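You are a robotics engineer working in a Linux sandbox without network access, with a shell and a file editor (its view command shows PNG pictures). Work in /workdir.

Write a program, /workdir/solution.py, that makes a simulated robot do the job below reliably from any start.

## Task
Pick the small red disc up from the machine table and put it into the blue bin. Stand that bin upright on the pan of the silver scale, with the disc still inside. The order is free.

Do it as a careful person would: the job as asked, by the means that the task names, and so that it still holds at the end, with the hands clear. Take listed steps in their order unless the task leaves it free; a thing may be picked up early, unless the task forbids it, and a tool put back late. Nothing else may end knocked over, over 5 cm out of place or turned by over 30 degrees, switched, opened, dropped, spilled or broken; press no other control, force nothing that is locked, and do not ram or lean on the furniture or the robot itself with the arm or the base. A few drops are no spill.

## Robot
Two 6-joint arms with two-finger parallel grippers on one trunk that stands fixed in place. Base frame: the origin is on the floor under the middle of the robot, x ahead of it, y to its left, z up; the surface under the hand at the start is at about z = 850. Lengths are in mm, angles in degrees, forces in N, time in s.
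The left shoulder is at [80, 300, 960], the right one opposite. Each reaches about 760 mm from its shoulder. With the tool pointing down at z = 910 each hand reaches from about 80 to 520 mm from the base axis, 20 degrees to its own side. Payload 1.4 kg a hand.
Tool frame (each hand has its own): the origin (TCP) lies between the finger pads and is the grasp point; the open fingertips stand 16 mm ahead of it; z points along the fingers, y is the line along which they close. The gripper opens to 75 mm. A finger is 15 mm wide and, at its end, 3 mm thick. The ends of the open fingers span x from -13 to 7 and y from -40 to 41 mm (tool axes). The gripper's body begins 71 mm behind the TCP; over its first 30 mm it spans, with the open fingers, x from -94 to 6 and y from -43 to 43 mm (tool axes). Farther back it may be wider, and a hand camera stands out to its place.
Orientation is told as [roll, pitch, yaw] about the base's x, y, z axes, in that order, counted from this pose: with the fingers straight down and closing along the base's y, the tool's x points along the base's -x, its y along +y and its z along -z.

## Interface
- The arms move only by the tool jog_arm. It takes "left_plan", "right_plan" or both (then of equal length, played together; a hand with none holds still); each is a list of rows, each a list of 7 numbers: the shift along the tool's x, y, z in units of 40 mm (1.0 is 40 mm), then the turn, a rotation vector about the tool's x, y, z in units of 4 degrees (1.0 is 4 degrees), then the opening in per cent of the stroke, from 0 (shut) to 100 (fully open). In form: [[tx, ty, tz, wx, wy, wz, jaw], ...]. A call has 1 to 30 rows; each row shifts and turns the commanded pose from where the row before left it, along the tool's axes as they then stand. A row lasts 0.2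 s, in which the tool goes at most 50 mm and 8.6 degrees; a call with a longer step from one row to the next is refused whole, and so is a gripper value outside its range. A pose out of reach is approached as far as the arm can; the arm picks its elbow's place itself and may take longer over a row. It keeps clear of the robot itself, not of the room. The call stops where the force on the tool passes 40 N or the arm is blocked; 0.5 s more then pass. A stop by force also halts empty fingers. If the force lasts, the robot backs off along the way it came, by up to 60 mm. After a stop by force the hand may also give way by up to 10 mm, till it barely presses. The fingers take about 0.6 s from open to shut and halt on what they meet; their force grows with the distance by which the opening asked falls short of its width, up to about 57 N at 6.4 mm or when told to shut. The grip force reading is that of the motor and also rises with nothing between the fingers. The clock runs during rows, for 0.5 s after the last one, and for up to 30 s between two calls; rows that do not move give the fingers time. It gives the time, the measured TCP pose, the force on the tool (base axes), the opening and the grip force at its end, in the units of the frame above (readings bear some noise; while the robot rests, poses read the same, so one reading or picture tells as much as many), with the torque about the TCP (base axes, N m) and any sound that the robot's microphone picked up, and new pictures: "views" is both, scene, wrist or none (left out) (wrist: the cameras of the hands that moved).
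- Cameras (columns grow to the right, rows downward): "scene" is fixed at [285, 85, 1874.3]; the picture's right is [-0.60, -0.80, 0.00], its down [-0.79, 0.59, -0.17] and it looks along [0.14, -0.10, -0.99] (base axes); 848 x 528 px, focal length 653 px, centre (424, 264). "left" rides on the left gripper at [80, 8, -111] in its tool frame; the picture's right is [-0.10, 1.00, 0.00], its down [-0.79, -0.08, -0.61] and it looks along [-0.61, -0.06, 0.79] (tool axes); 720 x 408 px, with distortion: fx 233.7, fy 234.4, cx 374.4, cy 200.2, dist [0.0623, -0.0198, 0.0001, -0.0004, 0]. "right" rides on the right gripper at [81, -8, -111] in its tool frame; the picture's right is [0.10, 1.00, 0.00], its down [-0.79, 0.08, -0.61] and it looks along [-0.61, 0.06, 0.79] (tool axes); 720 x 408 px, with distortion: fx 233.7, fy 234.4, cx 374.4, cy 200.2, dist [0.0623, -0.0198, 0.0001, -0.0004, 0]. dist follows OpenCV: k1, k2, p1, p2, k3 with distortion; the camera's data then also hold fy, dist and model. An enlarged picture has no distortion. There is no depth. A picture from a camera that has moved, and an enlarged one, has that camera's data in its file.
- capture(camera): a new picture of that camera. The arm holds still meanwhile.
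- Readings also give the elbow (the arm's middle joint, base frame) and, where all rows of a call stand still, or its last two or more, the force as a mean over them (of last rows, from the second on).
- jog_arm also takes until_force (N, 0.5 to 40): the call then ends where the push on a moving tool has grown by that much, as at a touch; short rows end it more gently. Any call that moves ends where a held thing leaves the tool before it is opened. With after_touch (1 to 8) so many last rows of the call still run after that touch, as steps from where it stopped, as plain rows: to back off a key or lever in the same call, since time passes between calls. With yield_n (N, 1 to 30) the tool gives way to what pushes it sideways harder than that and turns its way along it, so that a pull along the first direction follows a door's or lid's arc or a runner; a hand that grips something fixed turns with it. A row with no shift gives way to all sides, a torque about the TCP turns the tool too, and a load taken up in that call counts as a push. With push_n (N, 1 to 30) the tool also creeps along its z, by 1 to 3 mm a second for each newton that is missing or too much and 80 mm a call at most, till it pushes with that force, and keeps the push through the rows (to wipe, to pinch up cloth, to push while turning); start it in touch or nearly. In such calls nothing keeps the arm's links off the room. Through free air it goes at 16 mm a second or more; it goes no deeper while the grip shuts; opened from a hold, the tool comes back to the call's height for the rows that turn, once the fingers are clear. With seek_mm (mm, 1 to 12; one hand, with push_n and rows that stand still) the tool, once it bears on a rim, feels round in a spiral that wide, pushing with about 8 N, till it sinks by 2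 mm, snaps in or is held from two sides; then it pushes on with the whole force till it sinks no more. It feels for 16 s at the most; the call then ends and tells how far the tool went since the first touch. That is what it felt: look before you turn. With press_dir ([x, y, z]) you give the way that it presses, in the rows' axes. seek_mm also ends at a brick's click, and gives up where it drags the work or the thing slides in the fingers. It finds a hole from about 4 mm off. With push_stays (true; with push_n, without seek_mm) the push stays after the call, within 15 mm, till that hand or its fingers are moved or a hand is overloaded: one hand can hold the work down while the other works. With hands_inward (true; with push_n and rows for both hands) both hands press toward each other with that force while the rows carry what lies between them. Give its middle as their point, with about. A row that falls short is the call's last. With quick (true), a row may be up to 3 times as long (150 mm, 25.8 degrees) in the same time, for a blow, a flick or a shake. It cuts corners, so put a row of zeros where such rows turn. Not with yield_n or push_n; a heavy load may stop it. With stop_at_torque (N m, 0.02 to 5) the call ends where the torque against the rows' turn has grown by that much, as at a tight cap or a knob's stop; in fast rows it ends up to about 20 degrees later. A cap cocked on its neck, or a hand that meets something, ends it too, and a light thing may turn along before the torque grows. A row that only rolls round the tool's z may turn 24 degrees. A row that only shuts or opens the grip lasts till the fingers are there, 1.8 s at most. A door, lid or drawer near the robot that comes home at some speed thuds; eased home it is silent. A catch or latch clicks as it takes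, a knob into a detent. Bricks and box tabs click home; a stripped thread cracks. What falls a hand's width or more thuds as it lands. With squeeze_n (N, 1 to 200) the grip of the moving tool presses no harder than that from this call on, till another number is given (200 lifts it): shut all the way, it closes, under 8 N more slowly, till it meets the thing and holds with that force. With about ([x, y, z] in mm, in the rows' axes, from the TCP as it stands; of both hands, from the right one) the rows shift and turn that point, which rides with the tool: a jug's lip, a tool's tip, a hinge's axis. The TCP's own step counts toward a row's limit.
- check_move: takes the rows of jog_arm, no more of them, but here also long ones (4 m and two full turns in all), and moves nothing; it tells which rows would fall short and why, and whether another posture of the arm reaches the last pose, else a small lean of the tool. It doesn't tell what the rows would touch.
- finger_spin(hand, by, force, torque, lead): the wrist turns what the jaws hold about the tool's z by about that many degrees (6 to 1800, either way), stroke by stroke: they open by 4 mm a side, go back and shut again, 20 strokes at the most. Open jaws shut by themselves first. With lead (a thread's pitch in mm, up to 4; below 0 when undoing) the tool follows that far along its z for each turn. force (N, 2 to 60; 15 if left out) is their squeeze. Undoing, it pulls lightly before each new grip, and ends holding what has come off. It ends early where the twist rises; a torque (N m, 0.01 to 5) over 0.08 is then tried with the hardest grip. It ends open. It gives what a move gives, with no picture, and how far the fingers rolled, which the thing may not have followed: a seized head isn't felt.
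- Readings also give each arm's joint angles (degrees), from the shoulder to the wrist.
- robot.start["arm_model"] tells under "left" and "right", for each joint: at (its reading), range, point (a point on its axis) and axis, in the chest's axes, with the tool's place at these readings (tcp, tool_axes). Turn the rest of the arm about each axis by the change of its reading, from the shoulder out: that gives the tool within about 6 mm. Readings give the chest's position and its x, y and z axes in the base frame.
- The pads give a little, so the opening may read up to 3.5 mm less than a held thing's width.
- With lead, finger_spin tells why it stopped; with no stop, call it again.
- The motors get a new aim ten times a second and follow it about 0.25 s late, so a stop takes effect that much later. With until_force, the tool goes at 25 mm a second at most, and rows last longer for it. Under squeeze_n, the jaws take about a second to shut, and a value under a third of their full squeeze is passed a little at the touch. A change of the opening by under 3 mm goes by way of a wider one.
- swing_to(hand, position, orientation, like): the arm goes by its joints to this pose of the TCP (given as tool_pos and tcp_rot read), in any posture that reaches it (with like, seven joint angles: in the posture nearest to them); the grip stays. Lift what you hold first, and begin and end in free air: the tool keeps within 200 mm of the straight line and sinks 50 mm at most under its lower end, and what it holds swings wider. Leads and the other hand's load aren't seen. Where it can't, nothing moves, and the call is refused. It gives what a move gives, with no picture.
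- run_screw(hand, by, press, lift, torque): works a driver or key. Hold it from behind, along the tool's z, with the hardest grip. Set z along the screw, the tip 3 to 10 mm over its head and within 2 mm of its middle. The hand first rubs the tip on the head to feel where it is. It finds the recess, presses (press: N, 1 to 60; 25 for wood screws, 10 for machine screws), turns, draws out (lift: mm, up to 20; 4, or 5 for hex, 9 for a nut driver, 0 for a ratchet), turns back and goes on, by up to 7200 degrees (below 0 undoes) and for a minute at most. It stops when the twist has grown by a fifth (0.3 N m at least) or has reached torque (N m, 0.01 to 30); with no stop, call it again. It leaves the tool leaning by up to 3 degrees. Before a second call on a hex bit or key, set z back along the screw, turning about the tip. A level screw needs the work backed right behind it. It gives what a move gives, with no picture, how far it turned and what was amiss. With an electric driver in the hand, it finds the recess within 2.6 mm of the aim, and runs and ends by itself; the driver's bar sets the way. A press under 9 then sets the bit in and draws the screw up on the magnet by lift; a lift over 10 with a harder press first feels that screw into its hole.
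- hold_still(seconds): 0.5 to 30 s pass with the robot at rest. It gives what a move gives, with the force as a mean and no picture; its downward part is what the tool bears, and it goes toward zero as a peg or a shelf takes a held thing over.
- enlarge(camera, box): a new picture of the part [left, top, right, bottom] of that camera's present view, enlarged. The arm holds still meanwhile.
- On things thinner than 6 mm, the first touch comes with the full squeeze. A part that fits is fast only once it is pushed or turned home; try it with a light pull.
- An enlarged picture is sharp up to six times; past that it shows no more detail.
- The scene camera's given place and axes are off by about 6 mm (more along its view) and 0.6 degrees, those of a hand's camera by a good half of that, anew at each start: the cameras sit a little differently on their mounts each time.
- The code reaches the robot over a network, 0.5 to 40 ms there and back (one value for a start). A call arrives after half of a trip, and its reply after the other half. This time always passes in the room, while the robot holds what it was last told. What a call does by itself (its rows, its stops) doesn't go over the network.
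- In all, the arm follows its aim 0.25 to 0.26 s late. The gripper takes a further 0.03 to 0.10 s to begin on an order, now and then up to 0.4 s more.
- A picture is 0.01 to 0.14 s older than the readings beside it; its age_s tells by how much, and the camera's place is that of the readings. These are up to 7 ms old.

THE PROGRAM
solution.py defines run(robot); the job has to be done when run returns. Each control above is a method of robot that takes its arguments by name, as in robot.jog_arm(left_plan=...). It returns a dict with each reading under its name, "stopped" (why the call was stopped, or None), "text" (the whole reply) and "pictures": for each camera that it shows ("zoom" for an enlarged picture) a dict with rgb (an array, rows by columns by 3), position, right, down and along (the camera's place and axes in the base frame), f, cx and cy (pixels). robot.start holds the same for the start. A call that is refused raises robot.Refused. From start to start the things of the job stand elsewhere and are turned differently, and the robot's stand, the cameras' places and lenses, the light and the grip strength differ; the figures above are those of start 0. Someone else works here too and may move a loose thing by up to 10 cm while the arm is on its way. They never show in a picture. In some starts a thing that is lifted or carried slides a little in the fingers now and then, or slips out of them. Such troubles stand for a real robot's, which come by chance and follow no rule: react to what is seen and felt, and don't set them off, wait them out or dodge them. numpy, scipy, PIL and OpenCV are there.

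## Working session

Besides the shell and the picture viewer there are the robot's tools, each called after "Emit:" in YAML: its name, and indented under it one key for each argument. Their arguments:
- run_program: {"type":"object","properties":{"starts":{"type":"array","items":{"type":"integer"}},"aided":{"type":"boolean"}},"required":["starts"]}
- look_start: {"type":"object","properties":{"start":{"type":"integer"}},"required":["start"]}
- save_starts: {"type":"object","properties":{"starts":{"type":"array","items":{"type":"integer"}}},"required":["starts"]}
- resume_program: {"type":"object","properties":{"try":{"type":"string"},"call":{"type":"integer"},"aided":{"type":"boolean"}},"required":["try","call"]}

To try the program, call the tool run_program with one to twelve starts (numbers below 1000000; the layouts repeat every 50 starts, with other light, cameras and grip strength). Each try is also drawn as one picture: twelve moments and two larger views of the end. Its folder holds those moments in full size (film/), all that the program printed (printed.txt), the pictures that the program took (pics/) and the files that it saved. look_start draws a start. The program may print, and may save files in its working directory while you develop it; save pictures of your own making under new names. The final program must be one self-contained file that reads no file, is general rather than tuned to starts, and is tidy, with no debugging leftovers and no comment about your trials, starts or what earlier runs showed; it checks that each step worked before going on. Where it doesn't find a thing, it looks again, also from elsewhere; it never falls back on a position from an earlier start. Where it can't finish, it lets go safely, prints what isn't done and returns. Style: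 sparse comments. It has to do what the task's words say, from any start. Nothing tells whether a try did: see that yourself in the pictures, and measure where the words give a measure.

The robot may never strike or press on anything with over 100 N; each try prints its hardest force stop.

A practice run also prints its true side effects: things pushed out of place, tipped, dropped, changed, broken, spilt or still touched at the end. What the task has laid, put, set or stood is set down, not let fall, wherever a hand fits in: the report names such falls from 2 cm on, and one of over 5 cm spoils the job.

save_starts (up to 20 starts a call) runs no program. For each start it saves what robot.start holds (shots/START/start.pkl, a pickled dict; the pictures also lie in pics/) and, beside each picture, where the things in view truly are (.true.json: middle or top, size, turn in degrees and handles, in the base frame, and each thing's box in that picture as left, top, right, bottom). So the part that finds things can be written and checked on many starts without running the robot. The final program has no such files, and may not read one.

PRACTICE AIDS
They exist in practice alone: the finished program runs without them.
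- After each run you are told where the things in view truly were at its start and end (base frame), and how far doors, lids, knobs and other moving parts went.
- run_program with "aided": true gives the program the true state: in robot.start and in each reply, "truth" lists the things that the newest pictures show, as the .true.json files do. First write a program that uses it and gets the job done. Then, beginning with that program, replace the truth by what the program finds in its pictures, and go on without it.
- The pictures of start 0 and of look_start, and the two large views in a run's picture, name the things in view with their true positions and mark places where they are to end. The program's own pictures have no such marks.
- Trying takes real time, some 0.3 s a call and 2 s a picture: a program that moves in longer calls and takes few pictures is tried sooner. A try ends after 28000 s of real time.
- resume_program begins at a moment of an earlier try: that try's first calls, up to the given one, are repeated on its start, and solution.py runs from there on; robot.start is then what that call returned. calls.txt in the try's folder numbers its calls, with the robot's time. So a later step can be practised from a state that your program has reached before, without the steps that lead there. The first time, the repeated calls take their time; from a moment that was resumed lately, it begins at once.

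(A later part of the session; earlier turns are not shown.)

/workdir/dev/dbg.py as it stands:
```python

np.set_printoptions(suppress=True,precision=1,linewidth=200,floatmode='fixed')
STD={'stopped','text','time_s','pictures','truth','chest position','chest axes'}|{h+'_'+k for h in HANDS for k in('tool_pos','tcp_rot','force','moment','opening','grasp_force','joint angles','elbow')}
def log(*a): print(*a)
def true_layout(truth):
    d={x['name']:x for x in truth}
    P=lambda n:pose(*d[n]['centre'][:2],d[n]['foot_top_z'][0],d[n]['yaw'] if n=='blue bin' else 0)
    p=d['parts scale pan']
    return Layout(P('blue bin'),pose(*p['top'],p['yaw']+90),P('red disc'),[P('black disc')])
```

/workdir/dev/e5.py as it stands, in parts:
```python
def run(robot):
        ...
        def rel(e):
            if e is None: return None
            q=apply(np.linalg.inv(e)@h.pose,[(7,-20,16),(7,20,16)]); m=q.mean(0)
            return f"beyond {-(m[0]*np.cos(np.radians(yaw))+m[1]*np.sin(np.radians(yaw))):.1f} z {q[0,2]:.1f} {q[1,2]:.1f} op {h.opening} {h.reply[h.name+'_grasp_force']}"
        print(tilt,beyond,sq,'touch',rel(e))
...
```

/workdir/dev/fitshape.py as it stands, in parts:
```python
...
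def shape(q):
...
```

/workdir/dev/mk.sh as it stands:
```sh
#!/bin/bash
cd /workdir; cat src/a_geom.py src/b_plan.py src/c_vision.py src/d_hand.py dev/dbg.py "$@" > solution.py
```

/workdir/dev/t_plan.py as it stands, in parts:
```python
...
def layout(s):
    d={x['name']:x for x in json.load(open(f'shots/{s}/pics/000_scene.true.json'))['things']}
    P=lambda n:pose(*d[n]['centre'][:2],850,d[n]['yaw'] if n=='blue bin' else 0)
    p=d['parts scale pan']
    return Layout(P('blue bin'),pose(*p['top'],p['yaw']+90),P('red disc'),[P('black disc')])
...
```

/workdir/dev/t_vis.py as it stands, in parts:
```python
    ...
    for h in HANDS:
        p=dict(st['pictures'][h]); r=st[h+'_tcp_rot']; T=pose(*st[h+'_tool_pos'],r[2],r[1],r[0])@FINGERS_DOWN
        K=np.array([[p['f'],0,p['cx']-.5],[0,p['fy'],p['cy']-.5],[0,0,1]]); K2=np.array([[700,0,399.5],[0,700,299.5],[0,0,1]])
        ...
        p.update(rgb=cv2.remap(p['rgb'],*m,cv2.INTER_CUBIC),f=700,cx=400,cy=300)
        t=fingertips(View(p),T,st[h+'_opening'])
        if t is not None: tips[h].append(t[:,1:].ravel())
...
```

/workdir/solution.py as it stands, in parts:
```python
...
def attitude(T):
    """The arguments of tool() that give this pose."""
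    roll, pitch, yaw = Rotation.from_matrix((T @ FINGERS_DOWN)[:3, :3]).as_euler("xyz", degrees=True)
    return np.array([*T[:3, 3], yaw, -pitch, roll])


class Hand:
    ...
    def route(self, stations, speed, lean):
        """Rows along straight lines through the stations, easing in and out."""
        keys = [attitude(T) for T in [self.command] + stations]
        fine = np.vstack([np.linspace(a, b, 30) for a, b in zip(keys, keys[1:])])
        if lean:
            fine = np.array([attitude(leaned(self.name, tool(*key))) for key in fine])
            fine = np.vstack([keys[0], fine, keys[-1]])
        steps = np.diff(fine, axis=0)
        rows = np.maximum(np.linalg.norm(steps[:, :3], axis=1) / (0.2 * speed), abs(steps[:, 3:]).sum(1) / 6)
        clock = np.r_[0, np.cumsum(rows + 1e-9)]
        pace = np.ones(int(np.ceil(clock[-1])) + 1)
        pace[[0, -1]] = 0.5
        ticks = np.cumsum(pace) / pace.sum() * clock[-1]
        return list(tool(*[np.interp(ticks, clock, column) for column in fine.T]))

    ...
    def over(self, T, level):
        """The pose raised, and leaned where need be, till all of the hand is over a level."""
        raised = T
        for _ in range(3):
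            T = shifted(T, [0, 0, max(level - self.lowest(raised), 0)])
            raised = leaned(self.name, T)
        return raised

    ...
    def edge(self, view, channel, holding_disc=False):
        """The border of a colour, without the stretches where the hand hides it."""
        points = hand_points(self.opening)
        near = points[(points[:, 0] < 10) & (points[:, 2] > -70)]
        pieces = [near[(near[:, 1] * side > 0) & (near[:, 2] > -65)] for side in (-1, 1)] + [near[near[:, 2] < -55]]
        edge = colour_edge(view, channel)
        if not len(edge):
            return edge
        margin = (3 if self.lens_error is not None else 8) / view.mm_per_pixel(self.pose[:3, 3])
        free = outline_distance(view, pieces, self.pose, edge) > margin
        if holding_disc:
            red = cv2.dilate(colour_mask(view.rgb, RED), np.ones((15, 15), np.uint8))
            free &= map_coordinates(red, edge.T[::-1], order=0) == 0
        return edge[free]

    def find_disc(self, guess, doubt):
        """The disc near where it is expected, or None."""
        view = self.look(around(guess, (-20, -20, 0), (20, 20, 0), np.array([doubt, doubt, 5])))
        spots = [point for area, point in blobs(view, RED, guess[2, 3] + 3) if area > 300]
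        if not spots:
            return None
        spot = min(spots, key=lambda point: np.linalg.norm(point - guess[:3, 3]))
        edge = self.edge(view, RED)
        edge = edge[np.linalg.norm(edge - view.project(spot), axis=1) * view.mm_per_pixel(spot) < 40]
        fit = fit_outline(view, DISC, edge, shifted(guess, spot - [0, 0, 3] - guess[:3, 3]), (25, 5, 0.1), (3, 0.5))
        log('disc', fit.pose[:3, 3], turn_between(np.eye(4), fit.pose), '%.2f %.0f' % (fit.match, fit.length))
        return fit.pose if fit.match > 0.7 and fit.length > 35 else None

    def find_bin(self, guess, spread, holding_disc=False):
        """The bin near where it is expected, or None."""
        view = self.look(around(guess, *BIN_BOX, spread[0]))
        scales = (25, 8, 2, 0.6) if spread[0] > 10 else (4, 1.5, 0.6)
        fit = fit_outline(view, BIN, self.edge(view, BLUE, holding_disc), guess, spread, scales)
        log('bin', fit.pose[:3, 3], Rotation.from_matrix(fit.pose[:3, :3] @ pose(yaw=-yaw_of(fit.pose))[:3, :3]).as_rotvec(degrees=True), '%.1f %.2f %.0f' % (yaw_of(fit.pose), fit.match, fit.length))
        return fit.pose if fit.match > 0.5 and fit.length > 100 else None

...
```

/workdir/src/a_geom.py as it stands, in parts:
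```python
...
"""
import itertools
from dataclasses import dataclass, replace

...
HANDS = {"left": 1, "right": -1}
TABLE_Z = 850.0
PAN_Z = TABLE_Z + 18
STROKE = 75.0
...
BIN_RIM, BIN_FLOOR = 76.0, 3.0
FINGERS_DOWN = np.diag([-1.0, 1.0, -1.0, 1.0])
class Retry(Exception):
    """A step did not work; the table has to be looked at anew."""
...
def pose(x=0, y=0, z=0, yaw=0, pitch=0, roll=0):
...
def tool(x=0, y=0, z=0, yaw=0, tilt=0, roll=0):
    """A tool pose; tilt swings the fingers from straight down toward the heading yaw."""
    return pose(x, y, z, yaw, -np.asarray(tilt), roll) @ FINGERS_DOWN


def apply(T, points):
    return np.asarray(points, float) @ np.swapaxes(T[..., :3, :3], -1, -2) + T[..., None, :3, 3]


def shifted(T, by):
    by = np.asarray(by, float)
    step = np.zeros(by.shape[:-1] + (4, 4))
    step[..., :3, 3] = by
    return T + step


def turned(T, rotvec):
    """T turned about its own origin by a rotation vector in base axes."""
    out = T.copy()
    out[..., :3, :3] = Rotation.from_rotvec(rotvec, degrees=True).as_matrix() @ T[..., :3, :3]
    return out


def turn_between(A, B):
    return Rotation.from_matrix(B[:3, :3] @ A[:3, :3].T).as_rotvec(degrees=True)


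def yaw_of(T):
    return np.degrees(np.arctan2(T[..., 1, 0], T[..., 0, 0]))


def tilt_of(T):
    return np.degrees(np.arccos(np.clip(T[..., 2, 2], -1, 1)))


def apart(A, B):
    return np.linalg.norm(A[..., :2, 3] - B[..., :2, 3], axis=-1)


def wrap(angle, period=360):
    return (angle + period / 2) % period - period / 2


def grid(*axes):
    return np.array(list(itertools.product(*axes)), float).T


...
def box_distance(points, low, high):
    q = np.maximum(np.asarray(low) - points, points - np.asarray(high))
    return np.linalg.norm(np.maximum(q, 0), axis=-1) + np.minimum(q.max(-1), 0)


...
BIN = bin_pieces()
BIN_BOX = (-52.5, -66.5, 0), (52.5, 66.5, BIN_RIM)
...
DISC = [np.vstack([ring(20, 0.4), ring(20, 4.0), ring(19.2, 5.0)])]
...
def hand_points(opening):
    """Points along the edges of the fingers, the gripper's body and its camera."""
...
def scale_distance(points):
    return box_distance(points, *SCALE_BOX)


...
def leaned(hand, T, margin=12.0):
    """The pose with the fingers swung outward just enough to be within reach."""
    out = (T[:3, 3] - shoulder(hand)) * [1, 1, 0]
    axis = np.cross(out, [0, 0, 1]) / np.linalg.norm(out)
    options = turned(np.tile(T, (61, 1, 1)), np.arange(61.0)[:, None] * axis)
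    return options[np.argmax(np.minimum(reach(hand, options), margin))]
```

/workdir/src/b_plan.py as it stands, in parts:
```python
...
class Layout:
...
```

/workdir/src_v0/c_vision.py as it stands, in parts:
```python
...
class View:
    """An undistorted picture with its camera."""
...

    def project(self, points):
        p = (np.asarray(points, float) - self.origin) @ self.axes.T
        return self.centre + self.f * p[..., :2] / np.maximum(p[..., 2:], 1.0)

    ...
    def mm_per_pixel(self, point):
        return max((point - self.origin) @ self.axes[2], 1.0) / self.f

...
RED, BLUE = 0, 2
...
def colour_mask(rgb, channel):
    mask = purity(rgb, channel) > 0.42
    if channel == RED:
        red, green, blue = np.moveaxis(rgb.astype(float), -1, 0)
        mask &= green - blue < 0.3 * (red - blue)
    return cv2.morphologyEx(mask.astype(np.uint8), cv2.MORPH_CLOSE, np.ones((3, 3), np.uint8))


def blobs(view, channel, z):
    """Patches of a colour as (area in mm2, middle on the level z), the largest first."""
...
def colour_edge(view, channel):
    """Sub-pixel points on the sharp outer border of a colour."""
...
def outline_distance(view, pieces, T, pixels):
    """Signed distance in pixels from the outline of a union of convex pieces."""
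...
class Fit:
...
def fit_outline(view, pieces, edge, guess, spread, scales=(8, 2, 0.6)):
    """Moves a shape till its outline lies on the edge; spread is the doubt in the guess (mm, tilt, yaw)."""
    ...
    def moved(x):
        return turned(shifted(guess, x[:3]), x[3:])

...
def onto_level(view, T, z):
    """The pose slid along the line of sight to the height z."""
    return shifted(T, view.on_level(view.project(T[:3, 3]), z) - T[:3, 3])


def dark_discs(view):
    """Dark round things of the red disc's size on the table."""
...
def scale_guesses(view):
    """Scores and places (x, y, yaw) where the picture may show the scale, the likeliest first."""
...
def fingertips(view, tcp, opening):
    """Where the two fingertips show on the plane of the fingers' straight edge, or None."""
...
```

```bash
cd /workdir; cat > src/d_hand.py <<'E'


# ---------------------------------------------------------------- cameras

def around(T, low, high, margin):
    return apply(T, grid(*zip(np.asarray(low) - margin, np.asarray(high) + margin)).T)


class Camera:
    """A camera that finds the disc and the bin in enlarged pictures."""

    def __init__(self, robot, name):
        self.robot, self.name = robot, name
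        self.picture = robot.start["pictures"][name]

    def plain_view(self):
        return View(self.picture)

    def misplacement(self):
        return np.zeros(3)

    def overview(self):
        return View(self.robot.capture(camera=self.name)["pictures"][self.name])

    def enlarge(self, box):
        reply = self.robot.enlarge(camera=self.name, box=[int(v) for v in box])
        return View(reply["pictures"]["zoom"], self.misplacement())

    def look(self, points):
        plain = self.plain_view()
        pixels, size = plain.project(points), np.array(plain.rgb.shape[1::-1])
        low = np.clip(pixels.min(0), 0, size - 40)
        return self.enlarge([*low, *np.clip(pixels.max(0), low + 40, size)])

    def edge(self, view, channel):
        """The border of a colour, without the stretches where the disc and the bin hide each other."""
        edge = colour_edge(view, channel)
        if channel == BLUE:
            red = cv2.dilate(colour_mask(view.rgb, RED), np.ones((15, 15), np.uint8))
            edge = edge[map_coordinates(red, edge.T[::-1], order=0) == 0]
        return edge

    def fit_disc(self, view, guess):
        spots = [point for area, point in blobs(view, RED, guess[2, 3] + 3) if area > 100]
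        if not spots:
            return Fit(guess)
        spot = min(spots, key=lambda point: np.linalg.norm(point - guess[:3, 3]))
        edge = self.edge(view, RED)
        edge = edge[np.linalg.norm(edge - view.project(spot), axis=1) * view.mm_per_pixel(spot) < 40]
        fit = fit_outline(view, DISC, edge, shifted(guess, spot - [0, 0, 3] - guess[:3, 3]), (25, 5, 0.1), (3, 0.5))
        log('disc', self.name, fit.pose[:3, 3], turn_between(np.eye(4), fit.pose), '%.2f %.0f' % (fit.match, fit.length))
        return fit

    def find_disc(self, guess, doubt):
        """The disc near where it is expected, or None."""
        fit = self.fit_disc(self.look(around(guess, (-20, -20, 0), (20, 20, 0), np.array([doubt, doubt, 5]))), guess)
        return fit.pose if fit.match > 0.7 and fit.length > 35 else None

    def find_bin(self, guess, spread):
        """The bin near where it is expected, or None; spread is the doubt as in fit_outline."""
        view = self.look(around(guess, *BIN_BOX, spread[0]))
        scales = (25, 8, 2, 0.6) if spread[0] > 10 else (4, 1.5, 0.6)
        fit = fit_outline(view, BIN, self.edge(view, BLUE), guess, spread, scales)
        log('bin', self.name, fit.pose[:3, 3], lean_of(fit.pose), '%.1f %.2f %.0f' % (yaw_of(fit.pose), fit.match, fit.length))
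        return fit.pose if fit.match > 0.5 and fit.length > 100 else None

    def search_bin(self, overview):
        """The bin, anywhere in the picture and turned any way, or None."""
        for area, point in blobs(overview, BLUE, TABLE_Z + 42):
            if not 4000 < area < 40000:
                continue
            middle = pose(*point[:2], TABLE_Z)
            view = self.look(around(middle, (-90, -90, 0), (90, 90, BIN_RIM), 15))
            edge = self.edge(view, BLUE)
            fits = [fit_outline(view, BIN, edge, middle @ pose(yaw=yaw), (15, 2, 30), (8, 2)) for yaw in range(0, 360, 45)]
            fits = sorted(fits, key=lambda fit: -fit.match)[:3]
            fits = [fit_outline(view, BIN, edge, fit.pose, (15, 5, 5), (2, 0.6)) for fit in fits]
            fit = max(fits, key=lambda fit: fit.match)
            log('search', self.name, fit.pose[:3, 3], lean_of(fit.pose), ['%.0f %.2f' % (yaw_of(f.pose), f.match) for f in fits], '%.0f' % fit.length)
            if fit.match > 0.6 and fit.length > 150:
                return view, fit.pose
        return None, None

    def search_disc(self, overview, bin_pose):
        """The disc nearest to the bin, or None; one that the bin hides in part counts too."""
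        spots = [point for area, point in blobs(overview, RED, bin_pose[2, 3] + 4) if 40 < area < 3000]
        for point in sorted(spots, key=lambda point: np.linalg.norm(point - bin_pose[:3, 3])):
            gap = box_distance(apply(np.linalg.inv(bin_pose), [point])[0], *BIN_BOX)
            if gap > 450:
                break
            guess = pose(*point[:2], bin_pose[2, 3] + BIN_FLOOR if gap < 0 else TABLE_Z)
            view = self.look(around(guess, (-50, -50, 0), (50, 50, 5), 0))
            fit = self.fit_disc(view, guess)
            if fit.length > (25 if gap < 70 else 70) and abs(fit.pose[2, 3] - guess[2, 3]) < 70:
                return pose(*onto_level(view, fit.pose, guess[2, 3])[:3, 3])
            if gap < 0:
                return guess
        return None


# ---------------------------------------------------------------- arms

def attitude(T):
    """The arguments of tool() that give this pose."""
    roll, pitch, yaw = Rotation.from_matrix((T @ FINGERS_DOWN)[:3, :3]).as_euler("xyz", degrees=True)
    return np.array([*T[:3, 3], yaw, -pitch, roll])


class Hand(Camera):
    """One arm with its camera. Its poses are those of its readings, and so are the poses that it finds."""

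    def __init__(self, robot, name):
        super().__init__(robot, name)
        self.read(robot.start)
        self.command = self.pose_at_start = self.pose
        self.jaw = min(self.opening, STROKE)
        self.lens_error = None
        self.offset, self.twist = np.zeros(3), np.zeros(3)
        self.rest = leaned(name, tool(270, 440 * HANDS[name], 1000, 20 * HANDS[name], 10))

    def read(self, reply):
        roll, pitch, yaw = reply[self.name + "_tcp_rot"]
        self.pose = tool(*reply[self.name + "_tool_pos"], yaw, -pitch, roll)
        self.opening = reply[self.name + "_opening"]

    def expect(self, T):
        """Where this arm's readings will find what the scene camera shows at T."""
        return shifted(turned(T, self.twist), self.offset)

    def learn(self, surveyed, seen):
        if np.linalg.norm((seen - surveyed)[:3, 3]) > 48 or np.linalg.norm(turn_between(surveyed, seen)) > 14:
            raise Retry("a thing is no longer where it was")
        self.offset, self.twist = (seen - surveyed)[:3, 3], turn_between(surveyed, seen)
        log('   offset', self.offset, self.twist)

    def reach(self, T):
        return reach(self.name, self.expect(T))

    def follow(self, path, **options):
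        """Runs through the poses, one a row."""
        for first in range(0, len(path), 30):
            part, rows = path[first:first + 30], []
            for before, T in zip([self.command] + part, part):
                step = np.linalg.inv(before) @ T
                turn = Rotation.from_matrix(step[:3, :3]).as_rotvec(degrees=True)
                rows.append([float(v) for v in (*step[:3, 3] / 40, *turn / 4, 100 * self.jaw / STROKE)])
            try:
                reply = self.robot.jog_arm(**{self.name + "_plan": rows}, **options)
            except self.robot.Refused as refusal:
                raise Retry(f"a move of the {self.name} hand was refused: {refusal}") from None
            self.command = part[-1]
            self.read(reply)
            log('  ', self.name, 't', reply['time_s'], len(rows), 'cmd', attitude(self.command), 'err', attitude(self.pose) - attitude(self.command), 'm%.0f' % reach(self.name, self.command), 'F', reply[self.name + '_force'], 'op', self.opening, reply[self.name + '_grasp_force'], reply['stopped'] or '', [(k, v) for k, v in reply.items() if k not in STD and 'allow' not in k] or '')
            if reply["stopped"] or np.linalg.norm((self.pose - self.command)[:3, 3]) > 30:
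                self.command = self.pose
                raise Retry(f"the {self.name} hand was stopped: {reply['stopped'] or 'it fell short'}")

    def route(self, stations, speed, lean):
        """Rows along straight lines through the stations, easing in and out."""
        keys = [attitude(T) for T in [self.command] + stations]
        fine = np.vstack([np.linspace(a, b, 30) for a, b in zip(keys, keys[1:])])
        if lean:
            fine = np.array([attitude(leaned(self.name, tool(*key))) for key in fine])
            fine = np.vstack([keys[0], fine, keys[-1]])
        steps = np.diff(fine, axis=0)
        rows = np.maximum(np.linalg.norm(steps[:, :3], axis=1) / (0.2 * speed), abs(steps[:, 3:]).sum(1) / 6)
        clock = np.r_[0, np.cumsum(rows + 1e-9)]
        pace = np.ones(int(np.ceil(clock[-1])) + 1)
        pace[[0, -1]] = 0.5
        ticks = np.cumsum(pace) / pace.sum() * clock[-1]
        return list(tool(*[np.interp(ticks, clock, column) for column in fine.T]))

    def move(self, *stations, speed=150, lean=False):
        self.follow(self.route(list(stations), speed, lean))

    def nudge(self, by, speed=60):
        self.move(shifted(self.command, by), speed=speed)

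    def settle(self, goal, within=2.5, speed=70):
        """Goes to the goal in free air and takes up what the soft joints leave of the way."""
        self.move(goal, speed=speed)
        for _ in range(4):
            miss = (goal - self.pose)[:3, 3]
            if np.linalg.norm(miss) < within or np.linalg.norm((self.command - goal)[:3, 3]) > 16:
                break
            self.nudge(0.9 * miss)
        return np.linalg.norm((goal - self.pose)[:3, 3])

    def touch_down(self, most):
        """Sinks in small steps till the hand no longer follows its command."""
        self.nudge([0, 0, -10])
        free_lag = min((self.pose - self.command)[2, 3], 6)
        for _ in range(int(most / 5)):
            self.nudge([0, 0, -5])
            lag = (self.pose - self.command)[2, 3]
            if lag > free_lag + 6.5:
                return True
            free_lag = min(free_lag, lag)
        return False

    def grip(self, opening, **options):
        self.jaw = opening
        self.follow([self.command] * 4, **options)

    def over(self, T, level):
        """The pose raised, and leaned where need be, till all of the hand is over a level."""
        raised = leaned(self.name, T)
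        for _ in range(3):
            lowest = apply(raised, hand_points(STROKE))[:, 2].min()
            T = shifted(T, [0, 0, max(level - lowest, 0)])
            raised = leaned(self.name, T)
        return raised

    def travel(self, goal, level, speed=170):
        """Rises over a level and goes to above the goal."""
        self.move(self.over(self.command, level), self.over(goal, level), speed=speed, lean=True)

    def park(self, level):
        if apart(self.command, self.rest) > 5:
            self.travel(self.rest, level)

    def plain_view(self):
        return View(self.picture).moved(self.pose @ np.linalg.inv(self.pose_at_start))

    def misplacement(self):
        return np.zeros(3) if self.lens_error is None else self.pose[:3, :3] @ self.lens_error

    def overview(self):
        return self.enlarge([0, 0, *self.picture["rgb"].shape[1::-1]])

    def calibrate(self):
        """Finds where the camera really sits from where it shows the open fingertips."""
        if self.lens_error is not None:
            return
        view = self.look(around(self.pose, (7, -40, -15), (7, 40, 25), np.array([0, 25, 10])))
        seen = fingertips(view, self.pose, self.opening)
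        if seen is None:
            return
        lens = apply(np.linalg.inv(self.pose), [view.origin])[0]
        true = np.array([(7, side * (self.opening / 2 + 0.9), 13.7) for side in (-1, 1)])
        across = [np.eye(3) - np.outer(ray, ray) / (ray @ ray) for ray in seen - lens]
        error = np.linalg.solve(sum(across), sum(a @ (tip - lens) for a, tip in zip(across, true)))
        log('lens', self.name, error)
        if np.linalg.norm(error) < 22:
            self.lens_error = error

    def edge(self, view, channel):
        """The border of a colour, without the stretches where the hand hides it."""
        points = hand_points(self.opening)
        near = points[(points[:, 0] < 10) & (points[:, 2] > -70)]
        pieces = [near[(near[:, 1] * side > 0) & (near[:, 2] > -65)] for side in (-1, 1)] + [near[near[:, 2] < -55]]
        edge = super().edge(view, channel)
        margin = (3 if self.lens_error is not None else 8) / view.mm_per_pixel(self.pose[:3, 3])
        return edge[outline_distance(view, pieces, self.pose, edge) > margin] if len(edge) else edge
E
python - <<'E'
s=open('src/c_vision.py').read()
s=s.replace('''    def project(self, points):''','''    def moved(self, motion):
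        view = copy.copy(self)
        view.origin, view.axes = apply(motion, [self.origin])[0], self.axes @ motion[:3, :3].T
        return view

    def project(self, points):''')
open('src/c_vision.py','w').write(s)
s=open('src/a_geom.py').read()
s=s.replace("import itertools\n","import copy\nimport itertools\n")
open('src/a_geom.py','w').write(s)
s=open('dev/dbg.py').read()
s+='''def lean_of(T): return Rotation.from_matrix(T[:3, :3] @ pose(yaw=-yaw_of(T))[:3, :3]).as_rotvec(degrees=True)[:2]
'''
open('dev/dbg.py','w').write(s)
E
cat > src/e_job.py <<'E'


# ---------------------------------------------------------------- the job

def standing(view, seen, scale):
    """The bin slid along the line of sight till it stands on the table or the scale."""
    feet = grid((-45, -20, 0, 20, 45), (-43, -15, 8, 30, 59), (0,)).T
    for _ in range(3):
        on_scale = scale_distance(apply(np.linalg.inv(scale) @ seen, feet) * [1, 1, 0]) <= 0
        if on_scale.all() or not on_scale.any() or tilt_of(seen) < 5:
            if tilt_of(seen) < 12:
                seen = pose(*seen[:3, 3], yaw_of(seen))
            seen = onto_level(view, seen, PAN_Z if on_scale.mean() > 0.5 else TABLE_Z)
        else:
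            gaps = apply(seen, feet)[:, 2] - np.where(on_scale, PAN_Z, TABLE_Z)
            seen = onto_level(view, seen, seen[2, 3] - gaps.min())
    return seen


class Job:
    def __init__(self, robot):
        self.scene = Camera(robot, "scene")
        self.hands = [Hand(robot, name) for name in HANDS]
        self.layout = Layout()

    def level(self):
        """The height over which a hand clears the bin."""
        return (PAN_Z if self.layout.bin is None else self.layout.bin[2, 3]) + BIN_RIM + 30

    def park(self):
        for hand in self.hands:
            hand.park(self.level())

    def survey(self):
        self.park()
        view = self.scene.overview()
        found = Layout(others=dark_discs(view))
        score, place = scale_guesses(view)[0]
        log('scale', '%.2f' % score, place)
        found.scale = pose(*place[:2], PAN_Z, place[2])
        close, seen = self.scene.search_bin(view)
        found.bin = standing(close, seen, found.scale)
        found.disc = self.scene.search_disc(view, found.bin)
        log('SURVEY bin', found.bin[:3, 3], yaw_of(found.bin), tilt_of(found.bin), 'disc', None if found.disc is None else found.disc[:3, 3], [o[:2, 3] for o in found.others])
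        self.layout = found
E
cat > dev/e6.py <<'E'

def run(robot):
    job=Job(robot); job.survey()
    T=true_layout(robot.start['truth']); L=job.layout
    print('ERR bin',(L.bin-T.bin)[:3,3],'%.1f'%wrap(yaw_of(L.bin)-yaw_of(T.bin)),'disc',(L.disc-T.disc)[:3,3],'scale',(L.scale-T.scale)[:3,3],'%.1f'%wrap(yaw_of(L.scale)-yaw_of(T.scale)))
E
sed -i "s/\[P('black disc')\]/[P('black disc')] if 'black disc' in d else []/" dev/dbg.py
dev/mk.sh src/e_job.py dev/e6.py; python -c "import solution"
```

```text
(no output)
```

Emit:
run_program:
  starts: [0,5,13,18,25,26,30,39]
  aided: true

```text
start 0: the program ran to its end; ended at 12 s after 5 calls; force stops 0; side effects: none; picture: runs/009_start0/film.png
truly, at the start (base frame, mm): red disc middle [510.0, 232.0, 852.0], turned 101.0 degrees; blue bin middle [514.0, -27.0, 889.0], turned 23.0 degrees; parts scale pan top [508.0, -235.0, 868.0], turned -90.0 degrees; black disc middle [450.0, 245.0, 852.0], turned -90.0 degrees; parts scale tare button middle [404.0, -290.0, 869.0], slid to -0.0 (shut 0.0, open 2.0); parts scale middle [490.0, -235.0, 859.0], turned -90.0 degrees; top machine drawer middle [429.0, -645.0, 692.0], slid to 0.0 (shut 0.0, open 360.0); first cupboard door middle [309.0, 331.0, 470.0], turned to 0.0 degrees (shut 0.0, open 110.0)
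truly, at the end (base frame, mm): red disc middle [510.0, 232.0, 852.0], turned 101.0 degrees; blue bin middle [514.0, -27.0, 889.0], turned 23.0 degrees; parts scale pan top [508.0, -235.0, 868.0], turned -90.0 degrees; parts scale tare button middle [404.0, -290.0, 869.0], slid to -0.0 (shut 0.0, open 2.0); black disc middle [450.0, 245.0, 852.0], turned -90.0 degrees; parts scale middle [490.0, -235.0, 859.0], turned -90.0 degrees; top machine drawer middle [429.0, -645.0, 692.0], slid to 0.0 (shut 0.0, open 360.0)
truly, parts that move: parts scale tare button slides from 0 (shut) to 2 (open) mm: -0 at the start, -0 to -0 on the way, -0 at the end; top machine drawer slides from 0 (shut) to 360 (open) mm: 0 at the start, 0 to 0 on the way, 0 at the end; first cupboard door turns from 0 (shut) to 110 (open) degrees: 0 at the start, 0 to 0 on the way, 0 at the end
   left t 2.7 10 cmd [ 270.0  440.0 1000.0   20.0   10.0    0.0] err [ 2.0 -0.1 -0.8  0.0 -0.5  0.1] m33 F [3.1, 1.2, 1.3] op 74.9 0.0  
   right t 5.3 10 cmd [ 270.0 -440.0 1000.0  -20.0   10.0   -0.0] err [-1.1  1.3 -1.2  0.2 -0.5 -0.2] m33 F [2.6, -1.2, 2.0] op 74.8 0.1  
scale 0.50 [ 497.8 -225.6  361.0]
search scene [506.6 -23.8 840.2] [-1.1  0.6] ['23 0.96', '23 0.96', '113 0.64'] 410
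disc scene [500.1 237.6 842.3] [ 0.6  0.6 -0.0] 0.99 112
SURVEY bin [504.4 -23.0 850.0] 22.946248771888754 8.537736462515939e-07 disc [498.4 236.4 850.0] [array([257.0,  10.0]), array([257.0,  21.0]), array([257.0,  56.0]), array([256.8, 135.2]), array([257.0, 294.0]), array([257.1, 307.4]), array([437.8, 248.3])]
ERR bin [-9.6  4.0  0.0] -0.1 disc [-11.6   4.4   0.0] scale [-10.2   9.4   0.0] 1.0

start 5: the program ran to its end; ended at 10 s after 5 calls; force stops 0; side effects: none; picture: runs/009_start5/film.png
truly, at the start (base frame, mm): red disc middle [497.0, 216.0, 852.0], turned 97.0 degrees; blue bin middle [516.0, -15.0, 889.0], turned -163.0 degrees; parts scale pan top [812.0, -93.0, 868.0], turned -45.0 degrees; black disc middle [431.0, 205.0, 852.0], turned -45.0 degrees; parts scale tare button middle [777.0, -206.0, 869.0], slid to -0.0 (shut 0.0, open 2.0); parts scale middle [799.0, -106.0, 859.0], turned -45.0 degrees
truly, at the end (base frame, mm): red disc middle [497.0, 216.0, 852.0], turned 97.0 degrees; blue bin middle [516.0, -15.0, 889.0], turned -163.0 degrees; parts scale pan top [812.0, -93.0, 868.0], turned -45.0 degrees; black disc middle [431.0, 205.0, 852.0], turned -45.0 degrees
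truly, parts that move: parts scale tare button slides from 0 (shut) to 2 (open) mm: -0 at the start, -0 to -0 on the way, -0 at the end
   left t 2.8 10 cmd [ 270.0  440.0 1000.0   20.0   10.0    0.0] err [ 1.8 -4.0 -2.9  0.0 -0.5  0.1] m33 F [5.2, 3.8, 3.6] op 74.9 0.0  
   right t 5.4 10 cmd [ 270.0 -440.0 1000.0  -20.0   10.0   -0.0] err [ 2.1 -2.4 -0.9 -0.3 -0.4  0.0] m33 F [2.7, -0.8, -0.2] op 75.1 0.1  
scale 0.51 [815.0 -93.0  45.3]
search scene [518.1 -14.9 861.0] [ 0.8 -1.5] ['-163 0.93', '-163 0.93', '16 0.78'] 451
disc scene [502.9 216.6 846.6] [0.3 0.3 0.0] 0.99 110
SURVEY bin [521.7 -13.6 850.0] -163.38154714544092 8.537736462515939e-07 disc [501.8 215.5 850.0] [array([439.0, 202.0])]
ERR bin [5.7 1.4 0.0] -0.4 disc [ 4.8 -0.5  0.0] scale [3.0 0.0 0.0] 0.3

start 13: the program ran to its end; ended at 11 s after 5 calls; force stops 0; side effects: none; picture: runs/009_start13/film.png
truly, at the start (base frame, mm): red disc middle [524.0, 127.0, 852.0], turned 66.0 degrees; blue bin middle [642.0, 0.0, 889.0], turned -90.0 degrees; parts scale pan top [659.0, -210.0, 868.0], turned -90.0 degrees; parts scale tare button middle [555.0, -265.0, 869.0], slid to -0.0 (shut 0.0, open 2.0); black disc middle [601.0, 270.0, 852.0], turned -90.0 degrees; parts scale middle [641.0, -210.0, 859.0], turned -90.0 degrees
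truly, at the end (base frame, mm): red disc middle [524.0, 127.0, 852.0], turned 66.0 degrees; blue bin middle [642.0, 0.0, 889.0], turned -90.0 degrees; parts scale pan top [659.0, -210.0, 868.0], turned -90.0 degrees; parts scale tare button middle [555.0, -265.0, 869.0], slid to -0.0 (shut 0.0, open 2.0); black disc middle [601.0, 270.0, 852.0], turned -90.0 degrees
truly, parts that move: parts scale tare button slides from 0 (shut) to 2 (open) mm: -0 at the start, -0 to -0 on the way, -0 at the end
   left t 2.8 10 cmd [ 270.0  440.0 1000.0   20.0   10.0    0.0] err [ 1.1  1.2  0.1  0.2 -0.4 -0.0] m33 F [3.2, 0.9, 1.4] op 75.2 0.1  
   right t 5.4 10 cmd [ 270.0 -440.0 1000.0  -20.0   10.0   -0.0] err [-0.1 -0.7 -1.0 -0.2 -0.4 -0.4] m33 F [3.2, 0.2, 2.0] op 75.2 0.1  
scale 0.48 [ 672.9 -200.1    0.2]
search scene [652.3   5.0 847.9] [-0.1  1.6] ['-90 0.86', '-90 0.86', '-90 0.86'] 408
disc scene [535.9 130.8 839.0] [-3.3 -1.6  0.0] 1.00 113
SURVEY bin [652.2   5.2 850.0] -89.94329341942549 0.0 disc [536.3 131.3 850.0] [array([ 254.0, -537.0]), array([ 263.3, -499.6]), array([ 258.0, -505.0])]
ERR bin [10.2  5.2  0.0] 0.1 disc [12.3  4.3  0.0] scale [13.9  9.9  0.0] 0.2

start 18: the program ran to its end; ended at 11 s after 5 calls; force stops 0; side effects: none; picture: runs/009_start18/film.png
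truly, at the start (base frame, mm): red disc middle [519.0, 112.0, 852.0], turned -3.0 degrees; blue bin middle [530.0, -195.0, 889.0], turned 175.0 degrees; parts scale pan top [508.0, -380.0, 868.0], turned -90.0 degrees; parts scale tare button middle [404.0, -435.0, 869.0], slid to -0.0 (shut 0.0, open 2.0); parts scale middle [490.0, -380.0, 859.0], turned -90.0 degrees; black disc middle [450.0, 100.0, 852.0], turned -90.0 degrees; first cupboard door middle [309.0, 231.0, 470.0], turned to 0.0 degrees (shut 0.0, open 110.0); second cupboard door middle [309.0, -141.0, 470.0], turned to 0.0 degrees (shut 0.0, open 110.0)
truly, at the end (base frame, mm): red disc middle [519.0, 112.0, 852.0], turned -3.0 degrees; blue bin middle [530.0, -195.0, 889.0], turned 175.0 degrees; parts scale pan top [508.0, -380.0, 868.0], turned -90.0 degrees; parts scale tare button middle [404.0, -435.0, 869.0], slid to -0.0 (shut 0.0, open 2.0); parts scale middle [490.0, -380.0, 859.0], turned -90.0 degrees; black disc middle [450.0, 100.0, 852.0], turned -90.0 degrees
truly, parts that move: parts scale tare button slides from 0 (shut) to 2 (open) mm: -0 at the start, -0 to -0 on the way, -0 at the end; first cupboard door turns from 0 (shut) to 110 (open) degrees: 0 at the start, 0 to 0 on the way, 0 at the end; second cupboard door turns from 0 (shut) to 110 (open) degrees: 0 at the start, 0 to 0 on the way, 0 at the end
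   left t 2.7 10 cmd [ 270.0  440.0 1000.0   20.0   10.0    0.0] err [ 0.3  1.6 -0.4  0.2 -0.5  0.2] m33 F [3.8, 1.4, 2.2] op 74.9 0.1  
   right t 5.3 10 cmd [ 270.0 -440.0 1000.0  -20.0   10.0   -0.0] err [ 0.6  1.4  0.9  0.1 -0.5 -0.3] m33 F [3.0, -0.7, 2.0] op 75.3 0.1  
scale 0.49 [ 490.9 -385.9    0.1]
search scene [ 511.8 -193.9  868.6] [ 2.0 -2.0] ['175 0.83', '175 0.83', '175 0.83'] 346
disc scene [506.7 104.6 846.3] [-0.4  0.6 -0.0] 1.00 112
SURVEY bin [ 516.6 -199.8  850.0] 175.1191190491429 0.0 disc [505.8 104.6 850.0] [array([252.0,  64.0]), array([252.0, 100.0]), array([250.0, 184.0]), array([254.0, 141.0]), array([254.0, 151.0]), array([254.0, 171.0]), array([254.0, 209.0]), array([434.4,  92.4])]
ERR bin [-13.4  -4.8   0.0] 0.1 disc [-13.2  -7.4   0.0] scale [-17.1  -5.9   0.0] 0.1

start 25: the program ran to its end; ended at 10 s after 5 calls; force stops 0; side effects: none; picture: runs/009_start25/film.png
truly, at the start (base frame, mm): red disc middle [538.0, 125.0, 852.0], turned 159.0 degrees; blue bin middle [533.0, -70.0, 889.0], turned -68.0 degrees; parts scale pan top [661.0, -260.0, 868.0], turned -90.0 degrees; black disc middle [603.0, 220.0, 852.0], turned -90.0 degrees; parts scale middle [643.0, -260.0, 859.0], turned -90.0 degrees; second cupboard door middle [309.0, -191.0, 470.0], turned to 0.0 degrees (shut 0.0, open 110.0); first cupboard door middle [309.0, 181.0, 470.0], turned to 0.0 degrees (shut 0.0, open 110.0)
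truly, at the end (base frame, mm): red disc middle [538.0, 125.0, 852.0], turned 159.0 degrees; blue bin middle [533.0, -70.0, 889.0], turned -68.0 degrees; parts scale pan top [661.0, -260.0, 868.0], turned -90.0 degrees; parts scale tare button middle [557.0, -315.0, 869.0], slid to -0.0 (shut 0.0, open 2.0); black disc middle [603.0, 220.0, 852.0], turned -90.0 degrees; parts scale middle [643.0, -260.0, 859.0], turned -90.0 degrees
truly, parts that move: second cupboard door turns from 0 (shut) to 110 (open) degrees: 0 at the start, 0 to 0 on the way, 0 at the end; first cupboard door turns from 0 (shut) to 110 (open) degrees: 0 at the start, 0 to 0 on the way, 0 at the end; parts scale tare button slides from 0 (shut) to 2 (open) mm: -0 at the start, -0 to -0 on the way, -0 at the end
   left t 2.7 10 cmd [ 270.0  440.0 1000.0   20.0   10.0    0.0] err [ 1.5 -0.3 -0.9  0.0 -0.7  0.2] m33 F [3.0, 1.7, 2.0] op 75.3 0.1  
   right t 5.3 10 cmd [ 270.0 -440.0 1000.0  -20.0   10.0   -0.0] err [ 0.6  0.7 -1.3 -0.2 -0.5 -0.2] m33 F [4.8, -2.1, 1.7] op 74.8 0.0  
scale 0.58 [ 646.2 -270.8    0.6]
search scene [511.2 -85.5 864.2] [-2.9  4.2] ['-68 0.92', '-68 0.92', '106 0.19'] 463
disc scene [522.8 114.8 844.9] [0.3 0.4 0.0] 0.99 110
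SURVEY bin [514.5 -84.5 850.0] -67.64993896911167 0.0 disc [521.5 113.4 850.0] [array([252.0, 134.0]), array([253.0, 146.5]), array([252.0, 153.6]), array([288.0, 618.0]), array([587.2, 206.8])]
ERR bin [-18.5 -14.5   0.0] 0.4 disc [-16.5 -11.6   0.0] scale [-14.8 -10.8   0.0] 0.6

start 26: the program ran to its end; ended at 11 s after 5 calls; force stops 0; side effects: none; picture: runs/009_start26/film.png
truly, at the start (base frame, mm): red disc middle [591.0, 117.0, 852.0], turned 13.0 degrees; blue bin middle [545.0, 20.0, 889.0], turned 90.0 degrees; parts scale pan top [658.0, -194.0, 868.0], turned -90.0 degrees; parts scale tare button middle [554.0, -249.0, 869.0], slid to -0.0 (shut 0.0, open 2.0); black disc middle [600.0, 286.0, 852.0], turned -90.0 degrees; parts scale middle [640.0, -194.0, 859.0], turned -90.0 degrees; second cupboard door middle [459.0, -191.0, 470.0], turned to 0.0 degrees (shut 0.0, open 110.0); first cupboard door middle [459.0, 181.0, 470.0], turned to 0.0 degrees (shut 0.0, open 110.0)
truly, at the end (base frame, mm): red disc middle [591.0, 117.0, 852.0], turned 13.0 degrees; blue bin middle [545.0, 20.0, 889.0], turned 90.0 degrees; parts scale pan top [658.0, -194.0, 868.0], turned -90.0 degrees; parts scale tare button middle [554.0, -249.0, 869.0], slid to -0.0 (shut 0.0, open 2.0); black disc middle [600.0, 286.0, 852.0], turned -90.0 degrees
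truly, parts that move: parts scale tare button slides from 0 (shut) to 2 (open) mm: -0 at the start, -0 to -0 on the way, -0 at the end; second cupboard door turns from 0 (shut) to 110 (open) degrees: 0 at the start, 0 to 0 on the way, 0 at the end; first cupboard door turns from 0 (shut) to 110 (open) degrees: 0 at the start, 0 to 0 on the way, 0 at the end
   left t 2.6 10 cmd [ 270.0  440.0 1000.0   20.0   10.0    0.0] err [-0.4 -0.3 -0.4 -0.2 -0.4  0.2] m33 F [2.3, 0.1, 2.0] op 75.0 0.0  
   right t 5.3 10 cmd [ 270.0 -440.0 1000.0  -20.0   10.0   -0.0] err [-0.2  1.8  0.8 -0.1 -0.6  0.0] m33 F [3.9, -0.2, 1.9] op 74.9 0.1  
scale 0.43 [ 664.8 -202.2    0.0]
search scene [552.4  11.8 861.8] [-0.0 -1.1] ['89 0.96', '89 0.96', '89 0.96'] 472
disc scene [598.2 109.0 853.4] [-2.2 -1.0 -0.0] 1.00 113
SURVEY bin [553.3  13.4 850.0] 89.26180718191881 0.0 disc [598.7 109.8 850.0] [array([608.0, 278.3])]
ERR bin [ 8.3 -6.6  0.0] -0.7 disc [ 7.7 -7.2  0.0] scale [ 6.8 -8.2  0.0] 0.0

start 30: the program ran to its end; ended at 10 s after 5 calls; force stops 0; side effects: none; picture: runs/009_start30/film.png
truly, at the start (base frame, mm): red disc middle [479.0, 247.0, 852.0], turned 42.0 degrees; blue bin middle [418.0, 78.0, 889.0], turned -168.0 degrees; parts scale pan top [558.0, -119.0, 868.0], turned -90.0 degrees; black disc middle [500.0, 361.0, 852.0], turned -90.0 degrees; parts scale tare button middle [454.0, -174.0, 869.0], slid to -0.0 (shut 0.0, open 2.0); parts scale middle [540.0, -119.0, 859.0], turned -90.0 degrees; first cupboard door middle [359.0, 231.0, 470.0], turned to 0.0 degrees (shut 0.0, open 110.0); second cupboard door middle [359.0, -141.0, 470.0], turned to 0.0 degrees (shut 0.0, open 110.0)
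truly, at the end (base frame, mm): red disc middle [479.0, 247.0, 852.0], turned 42.0 degrees; blue bin middle [418.0, 78.0, 889.0], turned -168.0 degrees; parts scale pan top [558.0, -119.0, 868.0], turned -90.0 degrees; black disc middle [500.0, 361.0, 852.0], turned -90.0 degrees; parts scale tare button middle [454.0, -174.0, 869.0], slid to -0.0 (shut 0.0, open 2.0); parts scale middle [540.0, -119.0, 859.0], turned -90.0 degrees
truly, parts that move: parts scale tare button slides from 0 (shut) to 2 (open) mm: -0 at the start, -0 to -0 on the way, -0 at the end; first cupboard door turns from 0 (shut) to 110 (open) degrees: 0 at the start, 0 to 0 on the way, 0 at the end; second cupboard door turns from 0 (shut) to 110 (open) degrees: 0 at the start, 0 to 0 on the way, 0 at the end
   left t 2.7 10 cmd [ 270.0  440.0 1000.0   20.0   10.0    0.0] err [ 0.4  1.8 -0.4 -0.1 -0.5  0.2] m33 F [0.8, -1.4, -1.0] op 75.0 0.0  
   right t 5.2 10 cmd [ 270.0 -440.0 1000.0  -20.0   10.0   -0.0] err [ 2.1 -0.6 -0.7 -0.1 -0.3  0.0] m33 F [1.3, 1.6, -1.2] op 75.2 0.1  
scale 0.43 [ 557.1 -119.3  359.9]
search scene [419.5  77.2 843.7] [ 1.1 -0.2] ['-168 0.96', '-168 0.96', '12 0.86'] 459
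disc scene [480.8 245.2 835.8] [-0.9 -0.6 -0.0] 1.00 112
SURVEY bin [418.9  76.8 850.0] -167.99840087214125 0.0 disc [478.3 242.0 850.0] [array([ 279.3, -492.2]), array([496.9, 353.3])]
ERR bin [ 0.9 -1.2  0.0] 0.0 disc [-0.7 -5.0  0.0] scale [-0.9 -0.3  0.0] -0.1

start 39: the program ran to its end; ended at 11 s after 5 calls; force stops 0; side effects: none; picture: runs/009_start39/film.png
truly, at the start (base frame, mm): red disc middle [416.0, -102.0, 852.0], turned -110.0 degrees; blue bin middle [515.0, -122.0, 889.0], turned 176.0 degrees; parts scale pan top [508.0, -416.0, 868.0], turned -90.0 degrees; parts scale tare button middle [404.0, -471.0, 869.0], slid to -0.0 (shut 0.0, open 2.0); parts scale middle [490.0, -416.0, 859.0], turned -90.0 degrees; black disc middle [450.0, 64.0, 852.0], turned -90.0 degrees; second cupboard door middle [309.0, -191.0, 470.0], turned to 0.0 degrees (shut 0.0, open 110.0); first cupboard door middle [309.0, 181.0, 470.0], turned to 0.0 degrees (shut 0.0, open 110.0)
truly, at the end (base frame, mm): red disc middle [416.0, -102.0, 852.0], turned -110.0 degrees; blue bin middle [515.0, -122.0, 889.0], turned 176.0 degrees; parts scale pan top [508.0, -416.0, 868.0], turned -90.0 degrees; parts scale tare button middle [404.0, -471.0, 869.0], slid to -0.0 (shut 0.0, open 2.0); parts scale middle [490.0, -416.0, 859.0], turned -90.0 degrees; black disc middle [450.0, 64.0, 852.0], turned -90.0 degrees
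truly, parts that move: parts scale tare button slides from 0 (shut) to 2 (open) mm: -0 at the start, -0 to -0 on the way, -0 at the end; second cupboard door turns from 0 (shut) to 110 (open) degrees: 0 at the start, 0 to 0 on the way, 0 at the end; first cupboard door turns from 0 (shut) to 110 (open) degrees: 0 at the start, 0 to 0 on the way, 0 at the end
   left t 2.7 10 cmd [ 270.0  440.0 1000.0   20.0   10.0    0.0] err [ 0.6  1.4 -0.3  0.1 -0.4  0.2] m33 F [3.5, 0.9, 1.4] op 75.0 0.0  
   right t 5.3 10 cmd [ 270.0 -440.0 1000.0  -20.0   10.0   -0.0] err [-1.2  1.0 -2.2 -0.1 -1.1 -0.1] m33 F [-0.6, 1.6, -1.4] op 75.1 0.1  
scale 0.46 [ 507.9 -414.9  360.5]
search scene [ 513.9 -120.9  878.1] [-0.5  0.6] ['176 0.98', '176 0.98', '-4 0.66'] 416
disc scene [ 415.7 -100.0  868.3] [-2.4 -0.0  0.0] 1.00 114
SURVEY bin [ 515.3 -116.6  850.0] 175.76804825783825 0.0 disc [415.0 -96.9 850.0] [array([449.5,  69.1])]
ERR bin [0.3 5.4 0.0] -0.2 disc [-1.0  5.1  0.0] scale [-0.1  1.1  0.0] 0.5
```

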